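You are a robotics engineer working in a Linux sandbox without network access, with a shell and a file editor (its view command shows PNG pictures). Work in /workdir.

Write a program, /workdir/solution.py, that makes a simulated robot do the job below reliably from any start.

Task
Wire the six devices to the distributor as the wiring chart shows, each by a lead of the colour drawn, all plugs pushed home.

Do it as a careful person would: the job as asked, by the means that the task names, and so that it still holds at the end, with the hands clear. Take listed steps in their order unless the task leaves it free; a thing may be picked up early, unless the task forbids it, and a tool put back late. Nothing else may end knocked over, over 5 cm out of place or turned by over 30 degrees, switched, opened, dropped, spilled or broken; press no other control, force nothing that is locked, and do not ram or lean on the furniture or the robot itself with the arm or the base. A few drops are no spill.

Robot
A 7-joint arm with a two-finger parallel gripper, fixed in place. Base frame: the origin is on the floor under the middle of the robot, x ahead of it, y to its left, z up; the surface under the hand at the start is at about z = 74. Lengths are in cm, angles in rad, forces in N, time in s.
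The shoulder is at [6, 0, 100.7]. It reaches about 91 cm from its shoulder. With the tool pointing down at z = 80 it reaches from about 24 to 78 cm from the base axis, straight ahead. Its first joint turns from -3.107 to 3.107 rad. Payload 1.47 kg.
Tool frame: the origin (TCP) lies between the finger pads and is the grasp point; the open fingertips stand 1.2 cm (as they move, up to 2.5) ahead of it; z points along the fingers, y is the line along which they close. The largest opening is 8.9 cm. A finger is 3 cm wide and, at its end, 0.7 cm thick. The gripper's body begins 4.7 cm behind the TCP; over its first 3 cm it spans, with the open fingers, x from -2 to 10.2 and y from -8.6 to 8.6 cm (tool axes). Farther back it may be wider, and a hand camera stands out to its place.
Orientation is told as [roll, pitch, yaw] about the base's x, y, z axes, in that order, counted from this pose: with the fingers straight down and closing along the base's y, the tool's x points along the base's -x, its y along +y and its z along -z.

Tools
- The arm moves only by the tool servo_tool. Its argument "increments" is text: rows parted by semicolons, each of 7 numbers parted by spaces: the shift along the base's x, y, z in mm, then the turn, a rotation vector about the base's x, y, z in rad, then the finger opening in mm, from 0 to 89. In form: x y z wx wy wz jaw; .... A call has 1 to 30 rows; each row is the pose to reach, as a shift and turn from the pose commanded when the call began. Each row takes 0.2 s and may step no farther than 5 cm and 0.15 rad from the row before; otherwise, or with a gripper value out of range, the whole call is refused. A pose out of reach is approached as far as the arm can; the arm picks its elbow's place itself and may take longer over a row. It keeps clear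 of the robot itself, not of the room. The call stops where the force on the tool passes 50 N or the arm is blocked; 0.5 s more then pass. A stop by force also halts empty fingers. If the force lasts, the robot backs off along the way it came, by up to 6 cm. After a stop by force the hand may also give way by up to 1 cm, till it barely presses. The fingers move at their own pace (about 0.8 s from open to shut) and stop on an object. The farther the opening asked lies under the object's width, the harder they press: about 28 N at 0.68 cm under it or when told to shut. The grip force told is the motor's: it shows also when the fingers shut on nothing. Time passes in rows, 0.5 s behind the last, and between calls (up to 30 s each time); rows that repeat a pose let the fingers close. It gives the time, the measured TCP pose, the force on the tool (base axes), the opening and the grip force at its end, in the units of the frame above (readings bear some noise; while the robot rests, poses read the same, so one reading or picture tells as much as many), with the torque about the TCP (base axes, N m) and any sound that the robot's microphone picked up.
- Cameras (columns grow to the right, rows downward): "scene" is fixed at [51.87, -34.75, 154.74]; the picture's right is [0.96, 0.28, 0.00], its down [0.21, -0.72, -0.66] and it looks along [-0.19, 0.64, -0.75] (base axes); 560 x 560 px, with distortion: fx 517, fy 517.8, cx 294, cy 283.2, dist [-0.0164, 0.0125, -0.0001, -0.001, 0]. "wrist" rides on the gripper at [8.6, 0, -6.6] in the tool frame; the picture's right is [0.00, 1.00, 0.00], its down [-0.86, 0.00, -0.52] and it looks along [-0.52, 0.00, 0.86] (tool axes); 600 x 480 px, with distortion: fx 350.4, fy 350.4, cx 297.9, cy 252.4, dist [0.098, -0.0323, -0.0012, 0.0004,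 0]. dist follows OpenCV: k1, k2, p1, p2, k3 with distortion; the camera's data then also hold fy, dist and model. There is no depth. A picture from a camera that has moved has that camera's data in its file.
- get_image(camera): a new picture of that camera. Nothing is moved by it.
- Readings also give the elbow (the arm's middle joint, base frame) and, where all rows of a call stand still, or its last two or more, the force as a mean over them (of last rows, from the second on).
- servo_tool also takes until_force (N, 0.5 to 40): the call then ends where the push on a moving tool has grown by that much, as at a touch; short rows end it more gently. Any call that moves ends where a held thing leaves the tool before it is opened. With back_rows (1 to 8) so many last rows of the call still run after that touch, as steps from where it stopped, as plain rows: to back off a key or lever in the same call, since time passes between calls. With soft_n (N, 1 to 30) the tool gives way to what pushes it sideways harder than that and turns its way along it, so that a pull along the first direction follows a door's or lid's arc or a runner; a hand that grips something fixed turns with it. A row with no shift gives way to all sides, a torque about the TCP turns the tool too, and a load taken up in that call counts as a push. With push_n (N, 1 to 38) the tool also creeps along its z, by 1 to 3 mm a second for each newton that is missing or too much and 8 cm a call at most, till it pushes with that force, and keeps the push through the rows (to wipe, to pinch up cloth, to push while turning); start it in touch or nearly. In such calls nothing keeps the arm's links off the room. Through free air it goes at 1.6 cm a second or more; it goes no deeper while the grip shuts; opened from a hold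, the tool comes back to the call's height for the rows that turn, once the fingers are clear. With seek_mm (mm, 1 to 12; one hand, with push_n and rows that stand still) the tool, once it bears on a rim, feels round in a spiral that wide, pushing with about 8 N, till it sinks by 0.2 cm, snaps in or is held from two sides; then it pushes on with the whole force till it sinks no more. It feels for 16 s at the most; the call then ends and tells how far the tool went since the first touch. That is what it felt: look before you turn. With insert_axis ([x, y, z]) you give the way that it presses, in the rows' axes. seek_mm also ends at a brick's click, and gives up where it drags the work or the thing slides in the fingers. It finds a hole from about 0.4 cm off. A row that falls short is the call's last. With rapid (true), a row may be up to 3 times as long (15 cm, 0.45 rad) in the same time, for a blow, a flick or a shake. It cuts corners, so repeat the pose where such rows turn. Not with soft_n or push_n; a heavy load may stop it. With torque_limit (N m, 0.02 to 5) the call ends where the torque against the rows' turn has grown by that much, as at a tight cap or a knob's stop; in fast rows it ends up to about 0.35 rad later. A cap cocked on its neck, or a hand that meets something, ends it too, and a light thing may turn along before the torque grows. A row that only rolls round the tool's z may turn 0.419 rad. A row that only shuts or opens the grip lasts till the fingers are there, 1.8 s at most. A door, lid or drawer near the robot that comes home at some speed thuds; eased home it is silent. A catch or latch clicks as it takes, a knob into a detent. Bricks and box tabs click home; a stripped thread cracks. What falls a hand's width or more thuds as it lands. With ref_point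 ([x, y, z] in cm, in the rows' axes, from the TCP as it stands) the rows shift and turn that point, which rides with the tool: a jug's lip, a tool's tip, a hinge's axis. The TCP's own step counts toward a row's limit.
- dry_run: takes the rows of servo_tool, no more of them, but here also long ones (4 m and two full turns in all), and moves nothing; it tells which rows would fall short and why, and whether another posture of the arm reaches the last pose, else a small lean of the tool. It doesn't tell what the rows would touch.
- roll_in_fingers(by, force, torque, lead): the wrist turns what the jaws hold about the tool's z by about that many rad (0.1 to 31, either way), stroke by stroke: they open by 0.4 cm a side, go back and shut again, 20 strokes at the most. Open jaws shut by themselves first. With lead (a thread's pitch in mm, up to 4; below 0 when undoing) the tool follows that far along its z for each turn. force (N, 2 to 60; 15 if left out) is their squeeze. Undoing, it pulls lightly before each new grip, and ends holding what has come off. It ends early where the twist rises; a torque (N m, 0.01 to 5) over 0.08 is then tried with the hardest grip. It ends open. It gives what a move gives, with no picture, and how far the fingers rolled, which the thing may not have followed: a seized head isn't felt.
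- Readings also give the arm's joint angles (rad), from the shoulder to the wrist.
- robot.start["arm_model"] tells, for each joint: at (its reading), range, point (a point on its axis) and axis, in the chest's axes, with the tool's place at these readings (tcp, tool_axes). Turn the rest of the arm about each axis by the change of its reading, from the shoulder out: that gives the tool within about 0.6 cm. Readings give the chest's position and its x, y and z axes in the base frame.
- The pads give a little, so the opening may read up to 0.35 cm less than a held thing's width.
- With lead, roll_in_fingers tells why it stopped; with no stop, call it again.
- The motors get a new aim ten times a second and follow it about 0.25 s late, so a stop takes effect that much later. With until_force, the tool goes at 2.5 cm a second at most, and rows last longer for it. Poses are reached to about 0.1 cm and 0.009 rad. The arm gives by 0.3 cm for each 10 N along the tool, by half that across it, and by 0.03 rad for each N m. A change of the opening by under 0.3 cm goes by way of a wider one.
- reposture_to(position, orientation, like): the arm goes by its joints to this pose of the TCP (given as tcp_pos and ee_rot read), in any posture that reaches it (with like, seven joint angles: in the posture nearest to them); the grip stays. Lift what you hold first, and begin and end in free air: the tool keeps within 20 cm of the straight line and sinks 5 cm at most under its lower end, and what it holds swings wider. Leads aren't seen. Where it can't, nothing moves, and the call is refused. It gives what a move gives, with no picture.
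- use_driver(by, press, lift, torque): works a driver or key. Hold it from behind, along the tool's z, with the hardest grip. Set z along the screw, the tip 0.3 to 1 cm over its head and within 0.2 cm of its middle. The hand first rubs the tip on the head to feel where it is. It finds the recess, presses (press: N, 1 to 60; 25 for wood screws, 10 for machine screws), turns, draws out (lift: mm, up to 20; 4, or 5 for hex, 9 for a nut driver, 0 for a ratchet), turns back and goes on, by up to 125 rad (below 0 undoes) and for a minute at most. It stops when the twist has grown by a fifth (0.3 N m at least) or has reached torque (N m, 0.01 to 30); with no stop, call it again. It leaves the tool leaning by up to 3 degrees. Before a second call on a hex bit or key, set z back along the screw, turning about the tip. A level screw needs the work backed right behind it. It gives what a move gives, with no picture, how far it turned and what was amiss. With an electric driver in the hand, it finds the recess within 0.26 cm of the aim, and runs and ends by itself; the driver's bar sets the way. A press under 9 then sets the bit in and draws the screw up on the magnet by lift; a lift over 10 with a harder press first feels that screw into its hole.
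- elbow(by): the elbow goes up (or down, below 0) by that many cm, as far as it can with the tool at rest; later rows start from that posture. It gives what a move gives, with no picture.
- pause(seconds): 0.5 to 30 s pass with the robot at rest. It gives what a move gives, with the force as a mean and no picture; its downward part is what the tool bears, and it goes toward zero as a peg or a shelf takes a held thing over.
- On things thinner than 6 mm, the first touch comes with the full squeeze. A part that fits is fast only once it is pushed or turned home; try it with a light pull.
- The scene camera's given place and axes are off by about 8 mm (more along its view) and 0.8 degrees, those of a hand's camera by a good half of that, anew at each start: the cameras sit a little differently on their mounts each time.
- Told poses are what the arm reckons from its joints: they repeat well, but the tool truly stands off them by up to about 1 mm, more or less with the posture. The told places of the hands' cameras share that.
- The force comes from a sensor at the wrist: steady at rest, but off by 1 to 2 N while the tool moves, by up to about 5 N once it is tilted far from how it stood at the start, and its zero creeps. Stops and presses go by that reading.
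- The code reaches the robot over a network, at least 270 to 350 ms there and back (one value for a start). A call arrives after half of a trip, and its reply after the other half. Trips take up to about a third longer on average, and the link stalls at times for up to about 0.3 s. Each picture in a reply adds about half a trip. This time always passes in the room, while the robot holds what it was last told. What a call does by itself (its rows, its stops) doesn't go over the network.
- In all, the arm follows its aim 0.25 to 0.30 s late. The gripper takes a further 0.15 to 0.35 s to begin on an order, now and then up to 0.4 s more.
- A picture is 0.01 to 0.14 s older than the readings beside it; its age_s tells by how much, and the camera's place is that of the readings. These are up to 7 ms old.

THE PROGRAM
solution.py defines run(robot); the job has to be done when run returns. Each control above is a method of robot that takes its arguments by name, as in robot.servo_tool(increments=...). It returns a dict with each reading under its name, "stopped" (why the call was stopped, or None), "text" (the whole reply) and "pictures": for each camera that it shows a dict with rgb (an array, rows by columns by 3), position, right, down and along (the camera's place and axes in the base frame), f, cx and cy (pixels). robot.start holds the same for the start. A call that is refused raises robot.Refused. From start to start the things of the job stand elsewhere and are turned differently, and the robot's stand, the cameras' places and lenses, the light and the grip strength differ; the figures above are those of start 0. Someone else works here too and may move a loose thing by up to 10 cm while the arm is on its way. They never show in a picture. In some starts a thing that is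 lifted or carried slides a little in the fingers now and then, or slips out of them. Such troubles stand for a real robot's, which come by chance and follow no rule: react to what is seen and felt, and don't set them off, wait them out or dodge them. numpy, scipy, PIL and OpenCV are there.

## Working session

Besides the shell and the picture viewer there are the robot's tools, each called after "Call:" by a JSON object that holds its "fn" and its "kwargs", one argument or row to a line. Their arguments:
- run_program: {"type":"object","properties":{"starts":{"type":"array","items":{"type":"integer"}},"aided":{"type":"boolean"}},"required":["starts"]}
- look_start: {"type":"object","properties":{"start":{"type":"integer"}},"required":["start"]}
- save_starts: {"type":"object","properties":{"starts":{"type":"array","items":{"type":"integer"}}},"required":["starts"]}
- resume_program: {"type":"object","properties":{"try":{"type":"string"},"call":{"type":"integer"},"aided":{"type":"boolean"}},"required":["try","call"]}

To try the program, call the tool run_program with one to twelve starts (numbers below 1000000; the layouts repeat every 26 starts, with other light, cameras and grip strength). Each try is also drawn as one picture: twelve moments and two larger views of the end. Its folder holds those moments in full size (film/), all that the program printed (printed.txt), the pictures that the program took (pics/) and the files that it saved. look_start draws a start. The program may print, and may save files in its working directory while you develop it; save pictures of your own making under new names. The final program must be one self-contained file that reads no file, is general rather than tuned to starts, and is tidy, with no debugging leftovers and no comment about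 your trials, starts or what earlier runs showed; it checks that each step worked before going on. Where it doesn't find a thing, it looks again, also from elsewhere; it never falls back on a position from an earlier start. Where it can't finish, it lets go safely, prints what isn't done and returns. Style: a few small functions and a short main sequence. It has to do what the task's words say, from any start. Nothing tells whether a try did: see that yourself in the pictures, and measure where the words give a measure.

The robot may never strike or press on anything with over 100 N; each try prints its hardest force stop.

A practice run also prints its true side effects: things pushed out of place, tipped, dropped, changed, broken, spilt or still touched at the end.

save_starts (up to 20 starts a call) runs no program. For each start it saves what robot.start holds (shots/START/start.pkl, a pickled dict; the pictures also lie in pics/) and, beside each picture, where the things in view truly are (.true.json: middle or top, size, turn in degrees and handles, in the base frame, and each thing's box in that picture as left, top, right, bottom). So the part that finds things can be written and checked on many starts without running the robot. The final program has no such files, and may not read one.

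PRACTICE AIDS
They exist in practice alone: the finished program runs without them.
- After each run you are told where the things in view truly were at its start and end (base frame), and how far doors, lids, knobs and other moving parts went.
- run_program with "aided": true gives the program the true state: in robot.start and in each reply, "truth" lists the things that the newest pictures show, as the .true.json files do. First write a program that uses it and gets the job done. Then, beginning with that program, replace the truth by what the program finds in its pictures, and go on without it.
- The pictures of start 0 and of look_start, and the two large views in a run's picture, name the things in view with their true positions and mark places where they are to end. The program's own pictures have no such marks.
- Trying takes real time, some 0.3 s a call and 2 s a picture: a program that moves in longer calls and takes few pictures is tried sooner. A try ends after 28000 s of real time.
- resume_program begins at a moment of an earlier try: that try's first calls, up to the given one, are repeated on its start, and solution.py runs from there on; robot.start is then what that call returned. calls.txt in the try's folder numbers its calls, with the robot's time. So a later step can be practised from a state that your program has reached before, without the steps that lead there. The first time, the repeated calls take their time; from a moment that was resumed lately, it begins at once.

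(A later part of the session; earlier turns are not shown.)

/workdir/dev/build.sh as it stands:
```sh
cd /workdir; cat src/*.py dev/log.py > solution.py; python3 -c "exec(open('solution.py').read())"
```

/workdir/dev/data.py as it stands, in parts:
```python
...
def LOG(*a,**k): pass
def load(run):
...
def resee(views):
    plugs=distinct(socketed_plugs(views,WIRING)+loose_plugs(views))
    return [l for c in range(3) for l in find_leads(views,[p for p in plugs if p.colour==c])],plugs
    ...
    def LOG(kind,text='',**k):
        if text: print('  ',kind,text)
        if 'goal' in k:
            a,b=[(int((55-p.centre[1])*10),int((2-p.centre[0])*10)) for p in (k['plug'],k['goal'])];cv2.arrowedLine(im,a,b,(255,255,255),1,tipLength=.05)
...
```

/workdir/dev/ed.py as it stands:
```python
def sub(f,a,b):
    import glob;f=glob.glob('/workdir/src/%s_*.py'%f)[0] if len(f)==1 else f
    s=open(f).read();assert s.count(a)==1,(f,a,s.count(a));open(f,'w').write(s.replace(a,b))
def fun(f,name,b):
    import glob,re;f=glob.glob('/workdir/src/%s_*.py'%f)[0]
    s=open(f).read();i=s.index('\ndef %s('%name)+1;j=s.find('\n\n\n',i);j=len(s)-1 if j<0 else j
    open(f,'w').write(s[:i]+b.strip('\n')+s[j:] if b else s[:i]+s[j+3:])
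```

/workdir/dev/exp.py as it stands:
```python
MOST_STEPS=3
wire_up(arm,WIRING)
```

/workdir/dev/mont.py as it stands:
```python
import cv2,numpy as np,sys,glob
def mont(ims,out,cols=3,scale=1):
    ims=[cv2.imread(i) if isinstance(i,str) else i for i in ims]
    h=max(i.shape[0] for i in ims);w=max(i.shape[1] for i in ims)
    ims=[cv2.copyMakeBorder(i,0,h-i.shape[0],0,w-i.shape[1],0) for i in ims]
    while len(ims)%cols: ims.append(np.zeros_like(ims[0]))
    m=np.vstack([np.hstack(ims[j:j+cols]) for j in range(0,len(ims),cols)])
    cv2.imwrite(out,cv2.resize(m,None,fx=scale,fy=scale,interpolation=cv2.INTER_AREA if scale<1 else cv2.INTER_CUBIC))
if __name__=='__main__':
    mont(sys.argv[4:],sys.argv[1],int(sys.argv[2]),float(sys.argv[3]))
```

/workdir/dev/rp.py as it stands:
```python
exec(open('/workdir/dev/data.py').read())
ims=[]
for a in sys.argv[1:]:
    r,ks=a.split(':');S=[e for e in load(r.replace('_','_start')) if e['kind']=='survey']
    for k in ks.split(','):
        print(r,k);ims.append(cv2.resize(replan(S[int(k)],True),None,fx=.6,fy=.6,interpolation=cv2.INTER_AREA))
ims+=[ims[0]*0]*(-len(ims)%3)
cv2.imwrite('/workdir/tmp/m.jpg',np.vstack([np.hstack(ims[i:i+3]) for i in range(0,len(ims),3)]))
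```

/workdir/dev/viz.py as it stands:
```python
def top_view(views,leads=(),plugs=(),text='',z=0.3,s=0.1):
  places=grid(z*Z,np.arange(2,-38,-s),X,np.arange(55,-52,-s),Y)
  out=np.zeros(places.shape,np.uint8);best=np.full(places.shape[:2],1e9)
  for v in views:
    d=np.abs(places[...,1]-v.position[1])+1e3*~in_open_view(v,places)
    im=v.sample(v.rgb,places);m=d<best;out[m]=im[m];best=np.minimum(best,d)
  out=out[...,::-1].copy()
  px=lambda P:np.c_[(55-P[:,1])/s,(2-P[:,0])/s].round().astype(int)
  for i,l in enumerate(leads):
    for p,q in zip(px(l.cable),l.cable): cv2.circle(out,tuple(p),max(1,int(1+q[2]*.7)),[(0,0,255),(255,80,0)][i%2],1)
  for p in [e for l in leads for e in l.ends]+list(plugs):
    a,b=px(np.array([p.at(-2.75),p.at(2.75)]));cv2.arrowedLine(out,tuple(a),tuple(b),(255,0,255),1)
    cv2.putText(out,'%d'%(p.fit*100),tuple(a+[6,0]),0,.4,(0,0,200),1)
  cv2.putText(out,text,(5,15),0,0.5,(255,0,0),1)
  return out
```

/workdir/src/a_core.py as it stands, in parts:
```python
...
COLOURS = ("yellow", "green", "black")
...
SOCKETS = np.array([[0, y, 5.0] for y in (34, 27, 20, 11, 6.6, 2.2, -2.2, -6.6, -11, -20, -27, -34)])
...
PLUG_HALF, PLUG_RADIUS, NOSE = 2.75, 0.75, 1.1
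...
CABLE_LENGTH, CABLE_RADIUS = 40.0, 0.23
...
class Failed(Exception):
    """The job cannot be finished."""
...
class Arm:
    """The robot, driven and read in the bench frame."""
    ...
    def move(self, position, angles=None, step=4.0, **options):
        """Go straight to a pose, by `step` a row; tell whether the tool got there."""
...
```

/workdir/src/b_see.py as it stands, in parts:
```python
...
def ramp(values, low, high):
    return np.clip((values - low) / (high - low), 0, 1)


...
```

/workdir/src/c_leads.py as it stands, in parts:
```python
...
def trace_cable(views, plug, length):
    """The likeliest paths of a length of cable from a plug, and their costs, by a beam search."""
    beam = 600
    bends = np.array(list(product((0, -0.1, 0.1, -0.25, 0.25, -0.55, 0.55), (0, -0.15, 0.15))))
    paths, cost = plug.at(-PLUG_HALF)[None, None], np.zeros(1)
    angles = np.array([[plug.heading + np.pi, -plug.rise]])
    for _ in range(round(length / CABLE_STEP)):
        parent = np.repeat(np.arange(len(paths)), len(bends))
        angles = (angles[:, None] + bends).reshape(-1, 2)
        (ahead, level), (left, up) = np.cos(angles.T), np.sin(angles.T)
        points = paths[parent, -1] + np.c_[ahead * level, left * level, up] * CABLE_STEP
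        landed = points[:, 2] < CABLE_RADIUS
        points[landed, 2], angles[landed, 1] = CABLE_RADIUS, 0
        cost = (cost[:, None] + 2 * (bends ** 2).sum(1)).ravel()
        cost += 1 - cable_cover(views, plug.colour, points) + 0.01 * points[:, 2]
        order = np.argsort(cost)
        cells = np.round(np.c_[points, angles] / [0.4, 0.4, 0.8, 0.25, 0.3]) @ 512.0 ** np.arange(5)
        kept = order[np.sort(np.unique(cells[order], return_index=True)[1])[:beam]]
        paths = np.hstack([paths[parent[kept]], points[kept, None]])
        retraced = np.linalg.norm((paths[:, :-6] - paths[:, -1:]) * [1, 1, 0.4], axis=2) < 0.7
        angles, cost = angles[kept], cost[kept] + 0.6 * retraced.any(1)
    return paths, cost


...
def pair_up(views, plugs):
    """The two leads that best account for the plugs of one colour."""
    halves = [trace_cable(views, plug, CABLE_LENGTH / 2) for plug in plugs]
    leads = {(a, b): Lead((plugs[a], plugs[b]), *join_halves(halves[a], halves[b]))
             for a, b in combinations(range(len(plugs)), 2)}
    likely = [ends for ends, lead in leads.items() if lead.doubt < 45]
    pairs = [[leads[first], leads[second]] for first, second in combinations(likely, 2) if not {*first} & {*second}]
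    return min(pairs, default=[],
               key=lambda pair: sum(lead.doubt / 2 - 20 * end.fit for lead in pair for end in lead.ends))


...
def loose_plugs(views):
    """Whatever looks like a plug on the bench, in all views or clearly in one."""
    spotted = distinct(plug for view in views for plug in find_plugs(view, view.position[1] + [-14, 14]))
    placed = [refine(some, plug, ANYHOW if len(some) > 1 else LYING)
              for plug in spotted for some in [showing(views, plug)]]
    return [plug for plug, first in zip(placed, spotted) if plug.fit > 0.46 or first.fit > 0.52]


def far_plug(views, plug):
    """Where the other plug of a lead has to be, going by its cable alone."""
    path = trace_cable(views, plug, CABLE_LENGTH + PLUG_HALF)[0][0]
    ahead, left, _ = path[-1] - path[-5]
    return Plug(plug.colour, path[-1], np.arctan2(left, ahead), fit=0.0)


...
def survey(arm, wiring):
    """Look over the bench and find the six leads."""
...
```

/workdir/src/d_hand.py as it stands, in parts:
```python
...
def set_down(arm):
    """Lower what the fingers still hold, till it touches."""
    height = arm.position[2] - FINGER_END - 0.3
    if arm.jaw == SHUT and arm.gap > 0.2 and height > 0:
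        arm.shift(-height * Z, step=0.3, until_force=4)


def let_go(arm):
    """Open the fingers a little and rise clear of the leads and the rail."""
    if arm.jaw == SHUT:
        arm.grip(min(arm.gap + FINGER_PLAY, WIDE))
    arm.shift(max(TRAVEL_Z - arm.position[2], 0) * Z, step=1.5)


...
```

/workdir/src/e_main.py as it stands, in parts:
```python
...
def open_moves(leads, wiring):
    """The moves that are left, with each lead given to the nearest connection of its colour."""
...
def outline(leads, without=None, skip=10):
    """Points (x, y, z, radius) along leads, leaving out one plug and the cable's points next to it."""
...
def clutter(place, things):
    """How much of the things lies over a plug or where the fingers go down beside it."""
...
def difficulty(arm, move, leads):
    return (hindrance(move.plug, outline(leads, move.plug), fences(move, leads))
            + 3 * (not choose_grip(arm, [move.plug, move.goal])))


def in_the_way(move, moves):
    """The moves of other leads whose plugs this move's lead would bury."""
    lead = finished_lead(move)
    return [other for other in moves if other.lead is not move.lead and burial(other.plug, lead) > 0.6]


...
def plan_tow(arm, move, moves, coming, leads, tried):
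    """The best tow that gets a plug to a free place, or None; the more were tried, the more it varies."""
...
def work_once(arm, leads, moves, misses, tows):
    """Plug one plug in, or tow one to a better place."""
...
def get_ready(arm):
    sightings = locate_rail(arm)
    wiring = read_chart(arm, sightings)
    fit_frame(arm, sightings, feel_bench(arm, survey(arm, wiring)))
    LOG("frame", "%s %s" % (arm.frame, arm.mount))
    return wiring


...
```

View /workdir/tmp/m.jpg

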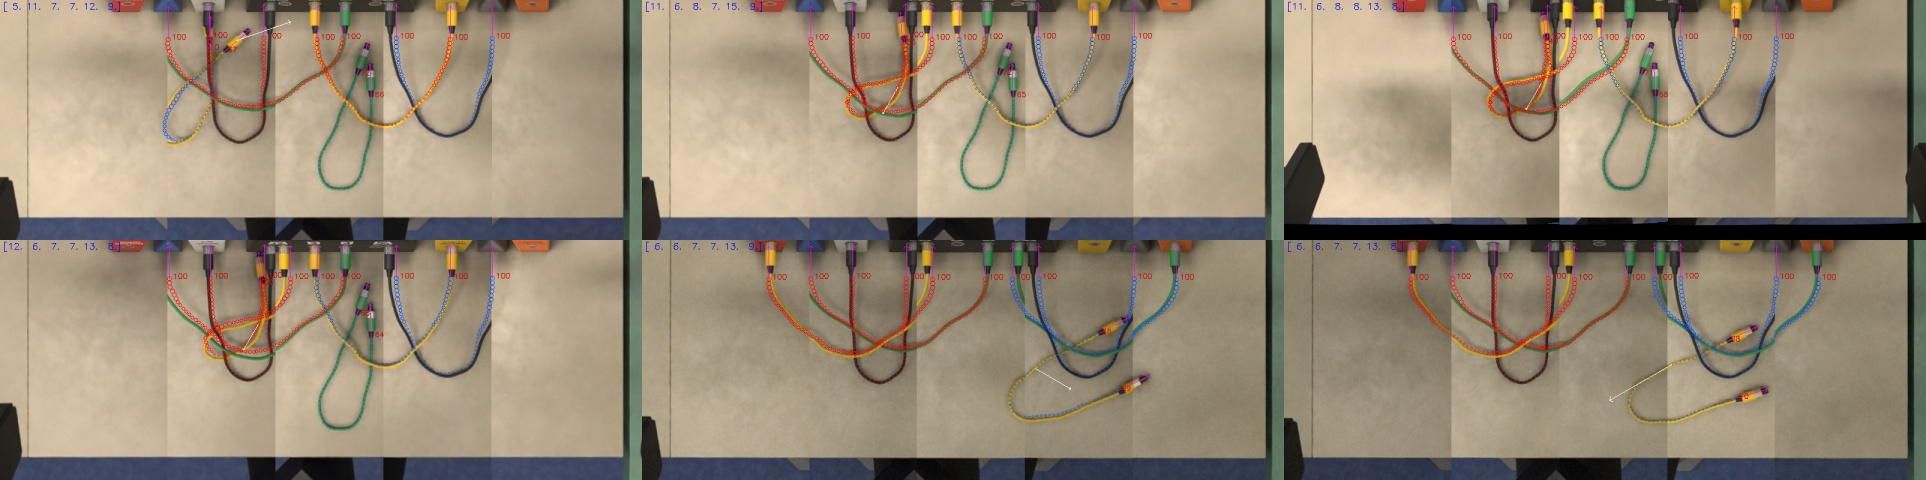

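```bash
cd /workdir && cat > tmp/e3.py <<'E'
exec(open('dev/ed.py').read())
fun('e','useful_tow','''
def useful_tow(arm, move, moves, leads, misses, tows):
    """A tow that is worth doing before a move: of its plug, a buried partner or a plug in the way; or None."""
    laid = outline([lead for lead in leads if lead.finished])
    wanted = [(other, 2.0) for other in in_the_way(move, moves)]
    wanted += [(other, 4.0) for other in moves if other.plug is move.partner and clutter(other.plug, laid) > 3]
    wanted = [(other, worth) for other, worth in wanted if other.plug.socket is None and tows[other.goal.socket] < 3]
    trouble = difficulty(arm, move, leads) + 0.5 * misses[move.goal.socket]
    if move.plug.socket is None and trouble > 0.9 + 0.1 * tows[move.goal.socket]:
        wanted.append((move, 1 + 1.5 * trouble + misses[move.goal.socket]))
    LOG("plan", "%s %s h%.2f r%.2f -> %d diff %.1f wanted %s" % (COLOURS[move.plug.colour], move.plug.centre, move.plug.heading, move.plug.rise, move.goal.socket, trouble, [b.goal.socket for b, _ in wanted]))
    plans = [(plan_tow(arm, other, moves, move, leads, tows[other.goal.socket]), worth) for other, worth in wanted]
    return min((plan for plan, worth in plans if plan and plan.cost < worth), key=lambda plan: plan.cost, default=None)
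''')
fun('e','wire_up','''
def wire_up(arm, wiring, empty):
    """Look and work by turns till all plugs are seen home; keep the list of empty sockets up to date."""
    misses, tows = Counter(), Counter()
    for step in range(MOST_STEPS + 1):
        leads = survey(arm, wiring)
        moves = open_moves(leads, wiring)
        empty[:] = sorted(move.goal.socket for move in moves)
        if not moves:
            return
        if step == MOST_STEPS:
            raise Failed("the leads could not be sorted out")
        try:
            work_once(arm, leads, moves, misses, tows)
        except Missed as reason:
            LOG("MISSED", str(reason))
            set_down(arm)
        let_go(arm)
''')
fun('e','run','''
def run(robot):
    arm, empty = Arm(robot), list(range(len(SOCKETS)))
    try:
        wire_up(arm, get_ready(arm), empty)
    except (Failed, robot.Refused) as reason:
        print(f"Not done, as {reason}. Sockets without a plug home, from the left: {[index + 1 for index in empty]}")
        set_down(arm)
        let_go(arm)
''')
E
python3 tmp/e3.py; echo 'MOST_STEPS=3; wire_up(arm,WIRING,[])' > dev/exp.py; python3 dev/rp.py 013_104:12 013_111:10,20,30 013_106:20 013_108:5; sh dev/build.sh; tail -40 src/e_main.py
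```

```text
013_104 12
   plan yellow [-4.8  15.6   0.71] h-0.86 r-0.02 -> 4 diff 0.0 wanted [0]
013_111 10
   plan green [-16.56  32.12   0.72] h-0.12 r-0.00 -> 6 diff 0.0 wanted [0, 4]
   TOW yellow [-12.63  25.82   0.72] at [-18.36  21.81   0.23] by [-2.9   0.78  0.  ] cost 0.5 tilt 0.10
013_111 20
   plan black [-15.31  -7.09   0.72] h1.34 r0.07 -> 10 diff 2.4 wanted [10]
013_111 30
   plan black [-15.31  -7.09   0.72] h1.34 r0.06 -> 10 diff 2.5 wanted [10]
013_106 20
   plan black [-12.37  14.67   0.62] h-1.12 r0.04 -> 3 diff 3.3 wanted [3]
   TOW black [-12.37  14.67   0.62] at [-18.24  25.92   0.23] by [-6.   10.39  0.  ] cost 1.4 tilt 0.10
013_108 5
   plan yellow [-8.47 28.91  0.65] h1.01 r0.02 -> 0 diff 0.0 wanted [6]
   TOW green [-19.41  19.71  13.19] at [-24.01  19.52  13.19] by [-3.54  3.54  0.  ] cost 0.2 tilt 0.10
        misses[move.goal.socket] += 1
        LOG("MOVE", plug=move.plug, goal=move.goal)
        plug_in(arm, move.plug, move.goal, flight(move, leads), resting_place(move, leads))


def get_ready(arm):
    sightings = locate_rail(arm)
    wiring = read_chart(arm, sightings)
    fit_frame(arm, sightings, feel_bench(arm, survey(arm, wiring)))
    LOG("frame", "%s %s" % (arm.frame, arm.mount))
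    return wiring


def wire_up(arm, wiring, empty):
    """Look and work by turns till all plugs are seen home; keep the list of empty sockets up to date."""
    misses, tows = Counter(), Counter()
    for step in range(MOST_STEPS + 1):
        leads = survey(arm, wiring)
        moves = open_moves(leads, wiring)
        empty[:] = sorted(move.goal.socket for move in moves)
        if not moves:
            return
        if step == MOST_STEPS:
            raise Failed("the leads could not be sorted out")
        try:
            work_once(arm, leads, moves, misses, tows)
        except Missed as reason:
            LOG("MISSED", str(reason))
            set_down(arm)
        let_go(arm)


def run(robot):
    arm, empty = Arm(robot), list(range(len(SOCKETS)))
    try:
        wire_up(arm, get_ready(arm), empty)
    except (Failed, robot.Refused) as reason:
        print(f"Not done, as {reason}. Sockets without a plug home, from the left: {[index + 1 for index in empty]}")
        set_down(arm)
        let_go(arm)
```

View /workdir/tmp/m.jpg

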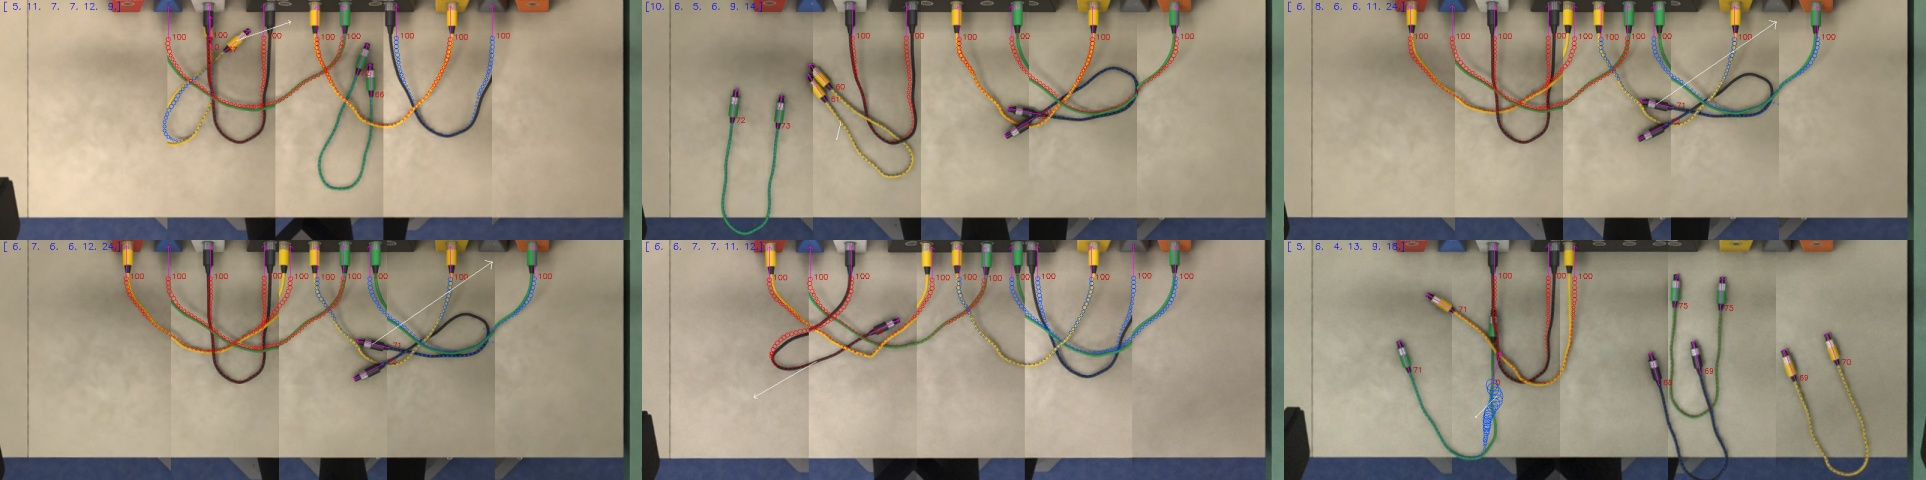

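```bash
cd /workdir && cat > tmp/e4.py <<'E'
exec(open('dev/ed.py').read())
sub('c','''+ 0.01 * points[:, 2]
''','''+ 0.01 * points[:, 2] + ramp(points[:, 2], 6, 12)
''')
sub('c','[-14, 14]','[-19, 19]')
sub('c','''    path = trace_cable(views, plug, CABLE_LENGTH + PLUG_HALF)[0][0]
''','''    paths, costs = trace_cable(views, plug, CABLE_LENGTH + PLUG_HALF)
    path = paths[np.argmin(costs + 0.1 * paths[:, -1, 2])]
''')
E
python3 tmp/e4.py; cat > dev/regress.py <<'E'
# re-see every logged survey; compare with what the run saw
exec(open('/workdir/dev/data.py').read())
from multiprocessing import Pool
cv2.setNumThreads(1)
def one(r):
    out=[];S=[e for e in load(r) if e['kind']=='survey'];t=time.time()
    for k,e in enumerate(S):
        if k>26 and k<len(S)-4: continue
        leads,plugs=resee(e['views'])
        new=[p for l in leads for p in l.ends];old=[p for l in e['leads'] for p in l.ends]
        d=max([min(np.linalg.norm(p.centre-q.centre) for q in old) for p in new],default=0)
        if len(leads)!=6 or d>0.5 or min(p.fit for p in new)<0.3 or max(l.doubt for l in leads)>25:
            out.append('%s #%d n %d>%d d %.1f minfit %.2f>%.2f doubt %.0f>%.0f'%(r,k,len(e['leads']),len(leads),d,min(p.fit for p in old),min(p.fit for p in new),max(l.doubt for l in e['leads']),max(l.doubt for l in leads)))
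    return out
R=[f.split('/')[-2] for a in sys.argv[1:] for f in sorted(glob.glob('/workdir/runs/%s/log.pkl'%a))]
with Pool(4) as P:
    for o in P.imap(one,R): print(*o,sep='\n',end='\n'*bool(o),flush=True)
E
nproc; time OMP_NUM_THREADS=1 timeout 570 python3 dev/regress.py '013*'
```

```text
2
013_start104 #12 n 6>6 d 1.2 minfit 0.00>0.60 doubt 12>12
013_start104 #13 n 4>6 d 7.0 minfit 0.66>0.55 doubt 15>15
013_start104 #14 n 4>6 d 7.0 minfit 0.68>0.49 doubt 13>13
013_start104 #15 n 4>6 d 7.0 minfit 0.65>0.51 doubt 13>13
013_start105 #0 n 6>6 d 0.0 minfit 0.60>0.60 doubt 29>29
013_start105 #1 n 6>6 d 0.0 minfit 0.60>0.60 doubt 40>38
013_start105 #2 n 6>6 d 0.0 minfit 0.60>0.60 doubt 40>39
013_start105 #3 n 6>6 d 0.0 minfit 0.69>0.69 doubt 39>39
013_start105 #4 n 6>6 d 0.0 minfit 0.67>0.67 doubt 41>41
real	9m30.024s
user	0m0.275s
sys	0m0.049s
```

```bash
cd /workdir; ps aux | grep -c "dev/regress.py"; ps aux | grep "dev/regress" | head -5; grep -n "ramp(points\[:, 2\], 6, 12)\|-19, 19\|0.1 \* paths" src/c_leads.py; sh dev/build.sh; python3 dev/rp.py 013_105:0,4 013_108:5
```

```text
1
agent     3779  0.0  0.0   4320  2612 ?        S    14:14   0:00 grep dev/regress
36:        cost += 1 - cable_cover(views, plug.colour, points) + 0.01 * points[:, 2] + ramp(points[:, 2], 6, 12)
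81:    spotted = distinct(plug for view in views for plug in find_plugs(view, view.position[1] + [-19, 19]))
90:    path = paths[np.argmin(costs + 0.1 * paths[:, -1, 2])]
013_105 0
   plan black [-6.9   8.53  0.62] h0.12 r0.00 -> 2 diff 0.0 wanted []
013_105 4
   plan black [-18.29 -16.09   0.57] h-0.20 r-0.00 -> 10 diff 0.0 wanted []
013_108 5
   plan yellow [-8.47 28.91  0.65] h1.01 r0.02 -> 0 diff 0.0 wanted []
```

View /workdir/tmp/m.jpg

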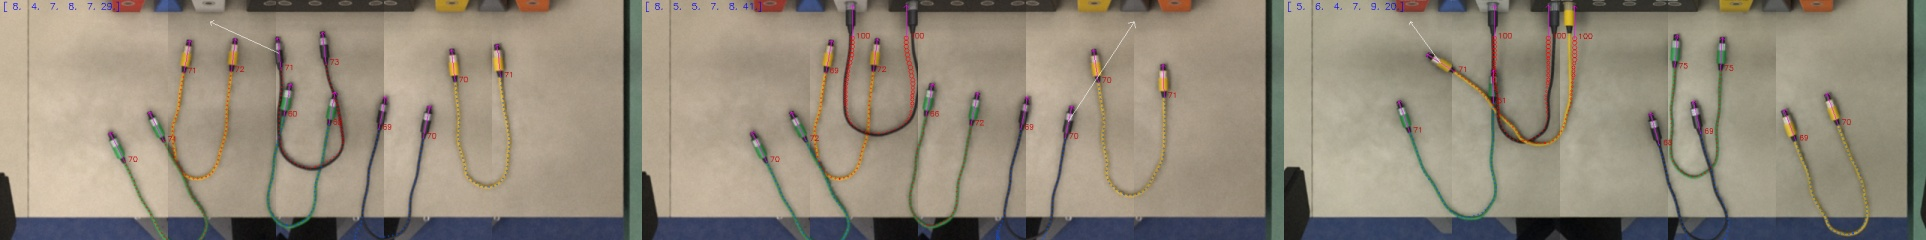

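```bash
cd /workdir && cat > tmp/e5.py <<'E'
exec(open('dev/ed.py').read())
sub('c','''if lead.doubt < 45]''','''if lead.doubt < 45 or min(end.fit for end in lead.ends) > 0.6]''')
E
python3 tmp/e5.py; sh dev/build.sh; cp -r src tmp/src_014
```

```text
(no output)
```

Call:
{"fn": "run_program", "kwargs": {
  "starts": [116,117,118,119,120,121,122,123,124,125,126,127]
}}

```text
start 116: the program ran to its end; ended at 1676 s after 794 calls; force stops 0; side effects: none; picture: runs/014_start116/film.png
truly, at the start (base frame, cm): yellow lead middle [25.9, 23.9, 74.2]; yellow plug middle [29.3, 36.3, 74.7], turned -32.0 degrees; yellow plug middle [35.6, 32.3, 74.7], turned -32.0 degrees; green lead middle [17.0, 45.3, 74.3]; green plug middle [27.5, 52.7, 74.7], turned -72.0 degrees; green plug middle [29.9, 45.5, 74.7], turned -72.0 degrees; black lead middle [44.5, 8.2, 74.3]; black plug middle [46.4, 21.1, 74.8], turned -24.0 degrees; black plug middle [53.1, 17.7, 74.7], turned -26.0 degrees; yellow lead middle [63.6, 8.5, 74.3]; yellow plug middle [74.3, 15.7, 74.7], turned -73.0 degrees; yellow plug middle [76.5, 8.5, 74.7], turned -73.0 degrees; black lead middle [45.8, 23.6, 74.4]; black plug middle [49.4, 35.1, 74.7], turned -40.0 degrees; black plug middle [57.0, 31.8, 74.7], turned -38.0 degrees; green lead middle [45.7, 20.7, 74.3]
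truly, at the end (base frame, cm): yellow lead middle [33.5, 46.5, 76.6]; yellow plug middle [30.7, 63.2, 79.0], turned -45.0 degrees; green lead middle [39.4, 41.3, 76.8]; green plug middle [56.3, 37.7, 79.0], turned -45.0 degrees; black lead middle [59.9, 17.6, 76.7]; black plug middle [62.5, 31.4, 79.0], turned -46.0 degrees; black plug middle [73.8, 20.1, 79.0], turned -45.0 degrees; yellow lead middle [53.4, 25.2, 76.4]; yellow plug middle [68.9, 25.1, 79.0], turned -45.0 degrees; black lead middle [36.3, 40.9, 76.6]; green lead middle [61.8, 18.6, 76.6]; green plug middle [59.4, 34.5, 79.0], turned -45.0 degrees; green plug middle [78.8, 15.2, 79.0], turned -45.0 degrees
{'TOW': 6, 'MOVE': 12} {'snap': 12} t 1675 2039

start 117: the program ran to its end; ended at 1771 s after 840 calls; force stops 0; side effects: none; picture: runs/014_start117/film.png
truly, at the start (base frame, cm): yellow lead middle [34.2, 24.3, 74.3]; yellow plug middle [45.7, 30.3, 74.7], turned -80.0 degrees; yellow plug middle [47.1, 22.8, 74.7], turned -80.0 degrees; green lead middle [24.1, 30.5, 74.1]; green plug middle [36.7, 32.9, 74.7], turned -96.0 degrees; green plug middle [36.1, 25.2, 74.8], turned -100.0 degrees; black lead middle [30.1, -15.7, 74.3]; black plug middle [42.5, -12.1, 74.7], turned -91.0 degrees; black plug middle [42.4, -19.7, 74.7], turned -91.0 degrees; yellow lead middle [31.4, -30.3, 74.3]; yellow plug middle [44.1, -27.8, 74.7], turned -96.0 degrees; yellow plug middle [43.3, -35.4, 74.7], turned -96.0 degrees; black lead middle [40.3, 5.2, 74.3]; black plug middle [50.3, 13.5, 74.7], turned -67.0 degrees; black plug middle [53.2, 6.4, 74.7], turned -68.0 degrees; green lead middle [33.5, -0.2, 74.5]
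truly, at the end (base frame, cm): yellow lead middle [46.4, 23.7, 77.5]; green lead middle [46.7, 16.4, 77.7]; black lead middle [44.8, -15.1, 76.5]; black plug middle [56.5, -7.0, 79.0], turned -90.0 degrees; black plug middle [56.5, -23.0, 79.0], turned -90.0 degrees; yellow lead middle [45.4, -4.9, 76.8]; yellow plug middle [56.5, -16.0, 79.0], turned -90.0 degrees; black lead middle [44.4, 19.6, 76.6]; black plug middle [56.4, 24.0, 79.0], turned -90.0 degrees; black plug middle [56.4, 15.0, 79.1], turned -90.0 degrees; green lead middle [46.4, -16.3, 77.3]; green plug middle [56.4, -2.6, 79.0], turned -90.0 degrees; green plug middle [56.5, -30.0, 79.0], turned -90.0 degrees
{'TOW': 7, 'MOVE': 12} {'snap': 12} t 1771 2114

start 118: the program ran to its end; ended at 1469 s after 707 calls; force stops 0; side effects: none; picture: runs/014_start118/film.png
truly, at the start (base frame, cm): yellow lead middle [22.9, 38.1, 74.3]; yellow plug middle [25.1, 50.8, 74.7], turned -25.0 degrees; yellow plug middle [31.8, 47.4, 74.7], turned -32.0 degrees; green lead middle [2.3, 38.8, 74.1]; green plug middle [8.0, 50.4, 74.7], turned -44.0 degrees; green plug middle [13.6, 45.2, 74.7], turned -44.0 degrees; black lead middle [48.9, 15.8, 74.3]; black plug middle [55.2, 27.0, 74.7], turned -47.0 degrees; black plug middle [60.4, 21.5, 74.7], turned -47.0 degrees; yellow lead middle [60.4, -8.8, 74.3]; yellow plug middle [59.2, 4.1, 74.7], turned -12.0 degrees; yellow plug middle [66.7, 2.5, 74.7], turned -12.0 degrees; black lead middle [25.1, 24.3, 74.3]; black plug middle [31.8, 34.5, 74.7], turned -49.0 degrees; black plug middle [36.2, 31.3, 74.7], turned -45.0 degrees; green lead middle [36.5, 17.7, 74.3]
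truly, at the end (base frame, cm): yellow lead middle [26.4, 46.6, 76.7]; yellow plug middle [23.6, 63.2, 79.1], turned -45.0 degrees; yellow plug middle [43.0, 43.9, 79.0], turned -45.0 degrees; green lead middle [32.0, 41.2, 77.5]; green plug middle [28.6, 58.3, 79.0], turned -45.0 degrees; green plug middle [49.2, 37.7, 79.0], turned -45.0 degrees; black lead middle [52.8, 17.7, 76.6]; black plug middle [55.5, 31.4, 79.0], turned -45.0 degrees; black plug middle [66.8, 20.1, 79.1], turned -46.0 degrees; yellow lead middle [46.2, 25.1, 77.2]; yellow plug middle [46.1, 40.8, 79.0], turned -45.0 degrees; yellow plug middle [61.8, 25.1, 79.0], turned -45.0 degrees; black lead middle [28.1, 41.8, 76.6]; black plug middle [33.5, 53.4, 79.0], turned -45.0 degrees; black plug middle [39.9, 47.0, 79.0], turned -45.0 degrees; green lead middle [54.9, 17.7, 77.3]
{'MOVE': 12, 'TOW': 3} {'snap': 12} t 1469 1671

start 119: the program ran to its end; ended at 1771 s after 815 calls; force stops 0; side effects: none; picture: runs/014_start119/film.png
truly, at the start (base frame, cm): yellow lead middle [15.5, 43.0, 74.3]; yellow plug middle [25.6, 50.4, 74.7], turned -70.0 degrees; yellow plug middle [28.2, 44.6, 74.7], turned -65.0 degrees; green lead middle [21.4, 48.4, 74.4]; green plug middle [26.6, 60.3, 74.7], turned -38.0 degrees; green plug middle [32.3, 55.3, 74.7], turned -40.0 degrees; black lead middle [51.7, 19.4, 74.3]; black plug middle [60.8, 28.6, 74.7], turned -65.0 degrees; black plug middle [64.3, 21.8, 74.7], turned -62.0 degrees; yellow lead middle [71.9, 3.9, 74.3]; yellow plug middle [73.1, 16.8, 74.7], turned -23.0 degrees; yellow plug middle [80.1, 13.8, 74.7], turned -23.0 degrees; black lead middle [32.7, 24.3, 74.4]; black plug middle [41.0, 34.3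, 74.7], turned -57.0 degrees; black plug middle [45.1, 27.7, 74.8], turned -57.0 degrees; green lead middle [44.5, 25.4, 74.3]
truly, at the end (base frame, cm): yellow lead middle [29.9, 50.1, 76.6]; green lead middle [35.6, 44.6, 77.6]; black lead middle [56.4, 21.1, 76.5]; black plug middle [59.0, 35.0, 79.0], turned -45.0 degrees; black plug middle [70.3, 23.7, 79.0], turned -45.0 degrees; yellow lead middle [49.7, 28.7, 76.9]; yellow plug middle [65.4, 28.6, 79.0], turned -45.0 degrees; black lead middle [31.8, 45.1, 76.6]; green lead middle [58.2, 21.2, 76.9]; green plug middle [75.2, 18.8, 79.0], turned -48.0 degrees
{'MOVE': 13, 'MISSED': 1, 'TOW': 6} {'snap': 12} t 1771 2258

start 120: the program ran to its end; ended at 2847 s after 1377 calls; force stops 0; side effects: none; picture: runs/014_start120/film.png
truly, at the start (base frame, cm): yellow lead middle [12.3, 42.7, 74.3]; yellow plug middle [22.3, 50.8, 74.7], turned -68.0 degrees; yellow plug middle [25.2, 43.8, 74.7], turned -68.0 degrees; green lead middle [7.1, 51.0, 74.3]; green plug middle [13.7, 62.1, 74.7], turned -48.0 degrees; green plug middle [18.8, 56.5, 74.7], turned -48.0 degrees; black lead middle [44.4, 2.5, 74.3]; black plug middle [43.8, 15.4, 74.7], turned -14.0 degrees; black plug middle [51.1, 13.5, 74.7], turned -16.0 degrees; yellow lead middle [51.2, 6.1, 74.5]; yellow plug middle [62.0, 13.2, 74.7], turned -73.0 degrees; yellow plug middle [64.1, 5.9, 74.7], turned -74.0 degrees; black lead middle [27.9, 33.2, 74.3]; black plug middle [37.7, 41.7, 74.7], turned -66.0 degrees; black plug middle [40.7, 34.8, 74.7], turned -66.0 degrees; green lead middle [39.5, 24.2, 74.3]
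truly, at the end (base frame, cm): yellow lead middle [26.2, 46.4, 77.3]; yellow plug middle [23.7, 63.2, 79.0], turned -45.0 degrees; yellow plug middle [43.0, 43.9, 79.0], turned -45.0 degrees; green lead middle [32.0, 41.1, 77.4]; green plug middle [28.6, 58.3, 78.9], turned -45.0 degrees; green plug middle [49.2, 37.6, 78.9], turned -45.0 degrees; black lead middle [52.9, 17.6, 76.6]; black plug middle [55.5, 31.4, 79.0], turned -45.0 degrees; black plug middle [66.8, 20.1, 79.0], turned -45.0 degrees; yellow lead middle [46.3, 25.0, 76.9]; yellow plug middle [46.1, 40.7, 79.0], turned -45.0 degrees; yellow plug middle [61.8, 25.1, 78.9], turned -45.0 degrees; black lead middle [28.1, 41.8, 76.5]; black plug middle [33.5, 53.3, 79.1], turned -45.0 degrees; black plug middle [39.9, 47.0, 79.0], turned -45.0 degrees; green lead middle [55.0, 17.9, 76.6]
{'TOW': 25, 'MOVE': 13, 'MISSED': 12} {'snap': 12} t 2847 3428

start 121: the program ran to its end; ended at 2358 s after 1129 calls; force stops 0; side effects: none; picture: runs/014_start121/film.png
truly, at the start (base frame, cm): yellow lead middle [15.5, 48.2, 74.3]; yellow plug middle [26.0, 55.6, 74.7], turned -72.0 degrees; yellow plug middle [28.4, 48.4, 74.7], turned -72.0 degrees; green lead middle [4.2, 63.0, 74.3]; green plug middle [13.7, 71.8, 74.7], turned -64.0 degrees; green plug middle [17.0, 65.0, 74.7], turned -64.0 degrees; black lead middle [44.7, 17.1, 74.5]; black plug middle [50.1, 29.1, 74.7], turned -42.0 degrees; black plug middle [55.3, 23.7, 74.7], turned -38.0 degrees; yellow lead middle [51.7, 11.8, 74.5]; yellow plug middle [60.9, 20.8, 74.7], turned -61.0 degrees; yellow plug middle [64.4, 14.1, 74.7], turned -63.0 degrees; black lead middle [29.7, 38.9, 74.3]; black plug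 middle [38.2, 48.6, 74.7], turned -58.0 degrees; black plug middle [42.2, 42.2, 74.7], turned -58.0 degrees; green lead middle [39.5, 28.1, 74.3]
truly, at the end (base frame, cm): yellow lead middle [26.1, 53.5, 77.5]; yellow plug middle [23.7, 70.3, 79.0], turned -45.0 degrees; yellow plug middle [43.0, 50.9, 79.0], turned -45.0 degrees; green lead middle [32.1, 48.2, 77.4]; green plug middle [28.6, 65.4, 79.0], turned -45.0 degrees; green plug middle [49.2, 44.7, 79.0], turned -45.0 degrees; black lead middle [52.7, 24.7, 76.3]; black plug middle [55.5, 38.5, 78.9], turned -45.0 degrees; black plug middle [66.8, 27.2, 78.9], turned -45.0 degrees; yellow lead middle [46.7, 32.3, 78.3]; yellow plug middle [46.1, 47.8, 79.0], turned 135.0 degrees; yellow plug middle [61.8, 32.1, 79.0], turned 131.0 degrees; black lead middle [28.4, 48.6, 76.4]; black plug middle [33.6, 60.4, 79.0], turned -45.0 degrees; black plug middle [39.9, 54.1, 79.0], turned -45.0 degrees; green lead middle [54.8, 24.6, 77.2]
{'TOW': 13, 'MOVE': 15, 'MISSED': 4} {'snap': 12} t 2357 2926

start 122: the program ran to its end; ended at 1498 s after 691 calls; force stops 0; side effects: none; picture: runs/014_start122/film.png
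truly, at the start (base frame, cm): yellow lead middle [28.2, 39.2, 74.4]; yellow plug middle [27.2, 52.1, 74.7], turned -12.0 degrees; yellow plug middle [34.6, 50.5, 74.7], turned -12.0 degrees; green lead middle [7.1, 56.5, 74.3]; green plug middle [16.6, 65.3, 74.7], turned -65.0 degrees; green plug middle [19.9, 58.4, 74.7], turned -65.0 degrees; black lead middle [48.6, 22.0, 74.3]; black plug middle [60.1, 28.0, 74.7], turned -80.0 degrees; black plug middle [61.4, 20.5, 74.7], turned -80.0 degrees; yellow lead middle [47.4, 1.0, 74.1]; yellow plug middle [50.9, 13.4, 74.7], turned -33.0 degrees; yellow plug middle [57.2, 9.3, 74.7], turned -33.0 degrees; black lead middle [30.3, 30.8, 74.5]; black plug middle [37.3, 41.8, 74.8], turned -53.0 degrees; black plug middle [43.2, 34.2, 74.8], turned -58.0 degrees; green lead middle [41.2, 31.0, 74.3]
truly, at the end (base frame, cm): yellow lead middle [29.7, 49.9, 77.4]; yellow plug middle [27.2, 66.8, 79.0], turned -45.0 degrees; yellow plug middle [46.6, 47.4, 79.0], turned -45.0 degrees; green lead middle [35.5, 44.6, 77.8]; green plug middle [32.1, 61.8, 79.0], turned -45.0 degrees; green plug middle [52.8, 41.2, 79.0], turned -46.0 degrees; black lead middle [56.5, 21.0, 76.5]; black plug middle [59.0, 34.9, 79.1], turned -44.0 degrees; black plug middle [70.3, 23.7, 79.0], turned -45.0 degrees; yellow lead middle [49.7, 28.6, 77.0]; yellow plug middle [49.7, 44.3, 79.0], turned -45.0 degrees; yellow plug middle [65.4, 28.6, 79.0], turned -45.0 degrees; black lead middle [31.7, 45.3, 76.6]; black plug middle [37.1, 56.9, 79.0], turned -45.0 degrees; black plug middle [43.4, 50.5, 79.1], turned -45.0 degrees; green lead middle [58.4, 21.3, 77.3]
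{'TOW': 3, 'MOVE': 12} {'snap': 12} t 1497 1776

start 123: the program ran to its end; ended at 1734 s after 793 calls; force stops 0; side effects: none; picture: runs/014_start123/film.png
truly, at the start (base frame, cm): yellow lead middle [14.7, 38.3, 74.3]; yellow plug middle [21.5, 49.2, 74.7], turned -49.0 degrees; yellow plug middle [26.5, 43.5, 74.7], turned -49.0 degrees; green lead middle [5.9, 55.3, 74.3]; green plug middle [11.6, 66.9, 74.7], turned -44.0 degrees; green plug middle [17.1, 61.6, 74.7], turned -44.0 degrees; black lead middle [41.7, 17.3, 74.3]; black plug middle [47.7, 28.3, 74.7], turned -43.0 degrees; black plug middle [52.6, 24.4, 74.7], turned -43.0 degrees; yellow lead middle [56.0, 10.8, 74.3]; yellow plug middle [60.7, 22.9, 74.7], turned -38.0 degrees; yellow plug middle [66.7, 18.1, 74.7], turned -38.0 degrees; black lead middle [25.7, 45.8, 74.4]; black plug middle [27.5, 59.0, 74.7], turned -31.0 degrees; black plug middle [34.0, 55.1, 74.7], turned -31.0 degrees; green lead middle [38.5, 28.8, 74.3]
truly, at the end (base frame, cm): yellow lead middle [22.5, 57.1, 77.5]; yellow plug middle [20.1, 73.8, 79.0], turned -45.0 degrees; yellow plug middle [39.4, 54.5, 79.1], turned -47.0 degrees; green lead middle [28.5, 51.7, 77.7]; green plug middle [25.1, 68.9, 79.0], turned -45.0 degrees; green plug middle [45.7, 48.3, 79.0], turned -45.0 degrees; black lead middle [49.3, 28.2, 76.4]; black plug middle [51.9, 42.0, 79.0], turned -45.0 degrees; black plug middle [63.2, 30.7, 79.0], turned -45.0 degrees; yellow lead middle [42.7, 35.7, 76.7]; yellow plug middle [42.6, 51.4, 79.0], turned -44.0 degrees; yellow plug middle [58.3, 35.7, 79.0], turned -46.0 degrees; black lead middle [25.7, 51.5, 76.5]; black plug middle [30.0, 64.0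, 79.0], turned -45.0 degrees; black plug middle [36.4, 57.6, 79.0], turned -45.0 degrees; green lead middle [51.0, 28.9, 77.3]
{'MOVE': 12, 'TOW': 6} {'snap': 12} t 1733 2113

start 124: the program ran to its end; ended at 1929 s after 912 calls; force stops 0; side effects: none; picture: runs/014_start124/film.png
truly, at the start (base frame, cm): yellow lead middle [27.0, 33.5, 74.4]; yellow plug middle [26.8, 46.4, 74.7], turned -12.0 degrees; yellow plug middle [33.9, 44.3, 74.7], turned -18.0 degrees; green lead middle [10.4, 52.0, 74.3]; green plug middle [16.6, 63.3, 74.7], turned -46.0 degrees; green plug middle [21.9, 57.8, 74.7], turned -46.0 degrees; black lead middle [47.9, 9.9, 74.3]; black plug middle [57.9, 18.2, 74.7], turned -70.0 degrees; black plug middle [60.6, 11.1, 74.7], turned -68.0 degrees; yellow lead middle [65.7, -6.2, 74.3]; yellow plug middle [65.5, 6.7, 74.7], turned -16.0 degrees; yellow plug middle [72.8, 4.6, 74.7], turned -16.0 degrees; black lead middle [30.0, 25.6, 74.4]; black plug middle [37.8, 34.5, 74.8], turned -64.0 degrees; black plug middle [42.9, 29.9, 74.7], turned -58.0 degrees; green lead middle [42.9, 18.2, 74.3]
truly, at the end (base frame, cm): yellow lead middle [29.7, 42.9, 77.4]; yellow plug middle [27.2, 59.7, 79.0], turned -45.0 degrees; yellow plug middle [46.5, 40.3, 79.1], turned -46.0 degrees; green lead middle [35.6, 37.5, 77.9]; green plug middle [32.1, 54.8, 79.0], turned -45.0 degrees; green plug middle [52.8, 34.1, 79.0], turned -45.0 degrees; black lead middle [56.4, 14.1, 76.4]; black plug middle [59.0, 27.9, 79.0], turned -45.0 degrees; black plug middle [70.3, 16.6, 79.0], turned -45.0 degrees; yellow lead middle [51.0, 20.4, 77.2]; yellow plug middle [49.6, 37.0, 79.0], turned -43.0 degrees;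 yellow plug middle [65.3, 21.4, 79.0], turned -45.0 degrees; black lead middle [31.7, 38.3, 76.6]; black plug middle [37.1, 49.8, 79.0], turned -45.0 degrees; black plug middle [43.4, 43.5, 79.0], turned -45.0 degrees; green lead middle [58.3, 14.3, 77.3]
{'TOW': 7, 'MOVE': 14, 'MISSED': 2} {'snap': 12, 'thud': 1} t 1929 2300

start 125: the program ran to its end; ended at 2271 s after 1063 calls; force stops 0; side effects: none; picture: runs/014_start125/film.png
truly, at the start (base frame, cm): yellow lead middle [35.6, 18.8, 74.4]; yellow plug middle [45.0, 28.4, 74.7], turned -58.0 degrees; yellow plug middle [47.6, 21.4, 74.8], turned -55.0 degrees; green lead middle [36.3, 46.2, 74.3]; green plug middle [49.2, 46.7, 74.7], turned -105.0 degrees; green plug middle [47.2, 39.3, 74.7], turned -105.0 degrees; black lead middle [34.7, -21.9, 74.5]; black plug middle [43.5, -12.5, 74.7], turned -56.0 degrees; black plug middle [47.2, -18.9, 74.7], turned -61.0 degrees; yellow lead middle [36.7, -30.3, 74.4]; yellow plug middle [48.9, -26.7, 74.7], turned -90.0 degrees; yellow plug middle [49.1, -34.3, 74.7], turned -90.0 degrees; black lead middle [36.1, 15.5, 74.5]; black plug middle [50.1, 15.6, 74.7], turned -99.0 degrees; black plug middle [45.7, 8.5, 74.7], turned -104.0 degrees; green lead middle [39.5, 1.8, 74.3]
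truly, at the end (base frame, cm): yellow lead middle [46.9, 24.3, 77.1]; yellow plug middle [56.4, 38.0, 79.0], turned -89.0 degrees; green lead middle [46.6, 16.3, 78.3]; green plug middle [56.4, 31.0, 79.0], turned -90.0 degrees; black lead middle [44.8, -14.9, 76.5]; black plug middle [56.4, -7.0, 79.0], turned -90.0 degrees; black plug middle [56.5, -23.0, 79.0], turned -90.0 degrees; yellow lead middle [45.9, -5.2, 78.2]; black lead middle [44.4, 20.0, 76.7]; black plug middle [56.4, 24.0, 79.0], turned -90.0 degrees; black plug middle [56.4, 15.0, 79.0], turned -90.0 degrees; green lead middle [46.3, -16.3, 77.3]; green plug middle [56.4, -2.6, 79.0], turned -90.0 degrees; green plug middle [56.5, -30.0, 79.0], turned -90.0 degrees; rusty stepped blank middle [37.9, 70.3, 76.9], turned 0.0 degrees; flanged shaft middle [44.1, 71.7, 76.6], turned 0.0 degrees
{'MOVE': 12, 'TOW': 14, 'MISSED': 5} {'snap': 12} t 2271 2484

start 126: the program ran to its end; ended at 1903 s after 862 calls; force stops 0; side effects: none; picture: runs/014_start126/film.png
truly, at the start (base frame, cm): yellow lead middle [29.5, 8.9, 74.3]; yellow plug middle [40.3, 16.0, 74.7], turned -74.0 degrees; yellow plug middle [42.4, 8.7, 74.7], turned -74.0 degrees; green lead middle [39.9, 21.8, 74.3]; green plug middle [50.2, 29.5, 74.7], turned -71.0 degrees; green plug middle [52.8, 22.3, 74.7], turned -71.0 degrees; black lead middle [34.4, -23.2, 74.3]; black plug middle [47.2, -22.3, 74.7], turned -102.0 degrees; black plug middle [45.6, -29.6, 74.7], turned -108.0 degrees; yellow lead middle [39.9, -33.7, 74.3]; yellow plug middle [52.8, -35.3, 74.7], turned -115.0 degrees; yellow plug middle [49.5, -42.2, 74.7], turned -115.0 degrees; black lead middle [38.1, 8.0, 74.9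]; black plug middle [50.2, 5.4, 74.7], turned -115.0 degrees; black plug middle [47.0, -1.5, 74.7], turned -115.0 degrees; green lead middle [34.8, -3.6, 74.3]
truly, at the end (base frame, cm): yellow lead middle [46.3, 14.2, 77.6]; yellow plug middle [56.4, 28.0, 79.0], turned -90.0 degrees; yellow plug middle [56.4, 0.6, 79.0], turned -90.0 degrees; green lead middle [46.7, 6.5, 77.5]; green plug middle [56.4, 21.0, 78.9], turned -90.0 degrees; green plug middle [56.4, -8.2, 79.0], turned -90.0 degrees; black lead middle [44.7, -24.5, 76.4]; black plug middle [56.5, -17.0, 79.0], turned -90.0 degrees; black plug middle [56.4, -32.8, 79.0], turned -93.0 degrees; yellow lead middle [45.4, -14.9, 77.1]; yellow plug middle [56.4, -3.8, 78.9], turned -91.0 degrees; yellow plug middle [56.5, -26.0, 79.0], turned -90.0 degrees; black lead middle [44.7, 10.0, 76.6]; black plug middle [56.4, 14.0, 79.0], turned -90.0 degrees; black plug middle [56.4, 5.0, 79.0], turned -90.0 degrees; green lead middle [46.4, -26.2, 77.2]
{'MOVE': 15, 'TOW': 5, 'MISSED': 3} {'snap': 12} t 1902 2212

start 127: the program ran to its end; ended at 1378 s after 662 calls; force stops 0; side effects: none; picture: runs/014_start127/film.png
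truly, at the start (base frame, cm): yellow lead middle [10.4, 43.4, 74.3]; yellow plug middle [19.9, 52.2, 74.7], turned -64.0 degrees; yellow plug middle [23.2, 45.3, 74.7], turned -64.0 degrees; green lead middle [-2.0, 59.1, 74.3]; green plug middle [9.5, 64.9, 74.7], turned -80.0 degrees; green plug middle [10.8, 57.4, 74.7], turned -80.0 degrees; black lead middle [33.3, 12.5, 74.3]; black plug middle [42.9, 21.2, 74.7], turned -65.0 degrees; black plug middle [46.1, 14.4, 74.7], turned -65.0 degrees; yellow lead middle [45.5, -1.9, 74.2]; yellow plug middle [51.3, 9.6, 74.7], turned -44.0 degrees; yellow plug middle [56.7, 4.4, 74.7], turned -44.0 degrees; black lead middle [25.3, 40.3, 74.3]; black plug middle [31.6, 51.9, 74.7], turned -50.0 degrees; black plug middle [36.5, 46.0, 74.7], turned -50.0 degrees; green lead middle [33.7, 25.7, 74.3]
truly, at the end (base frame, cm): yellow lead middle [22.7, 49.8, 77.4]; green lead middle [28.5, 44.6, 77.8]; black lead middle [49.5, 21.0, 76.5]; black plug middle [51.9, 35.0, 79.0], turned -45.0 degrees; black plug middle [63.2, 23.7, 79.0], turned -45.0 degrees; yellow lead middle [42.7, 28.7, 76.9]; yellow plug middle [58.3, 28.6, 79.0], turned -45.0 degrees; black lead middle [25.4, 44.6, 76.6]; green lead middle [51.4, 21.3, 77.3]; green plug middle [68.2, 18.7, 79.0], turned -45.0 degrees
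{'TOW': 2, 'MOVE': 12} {'snap': 12} t 1377 1482
```

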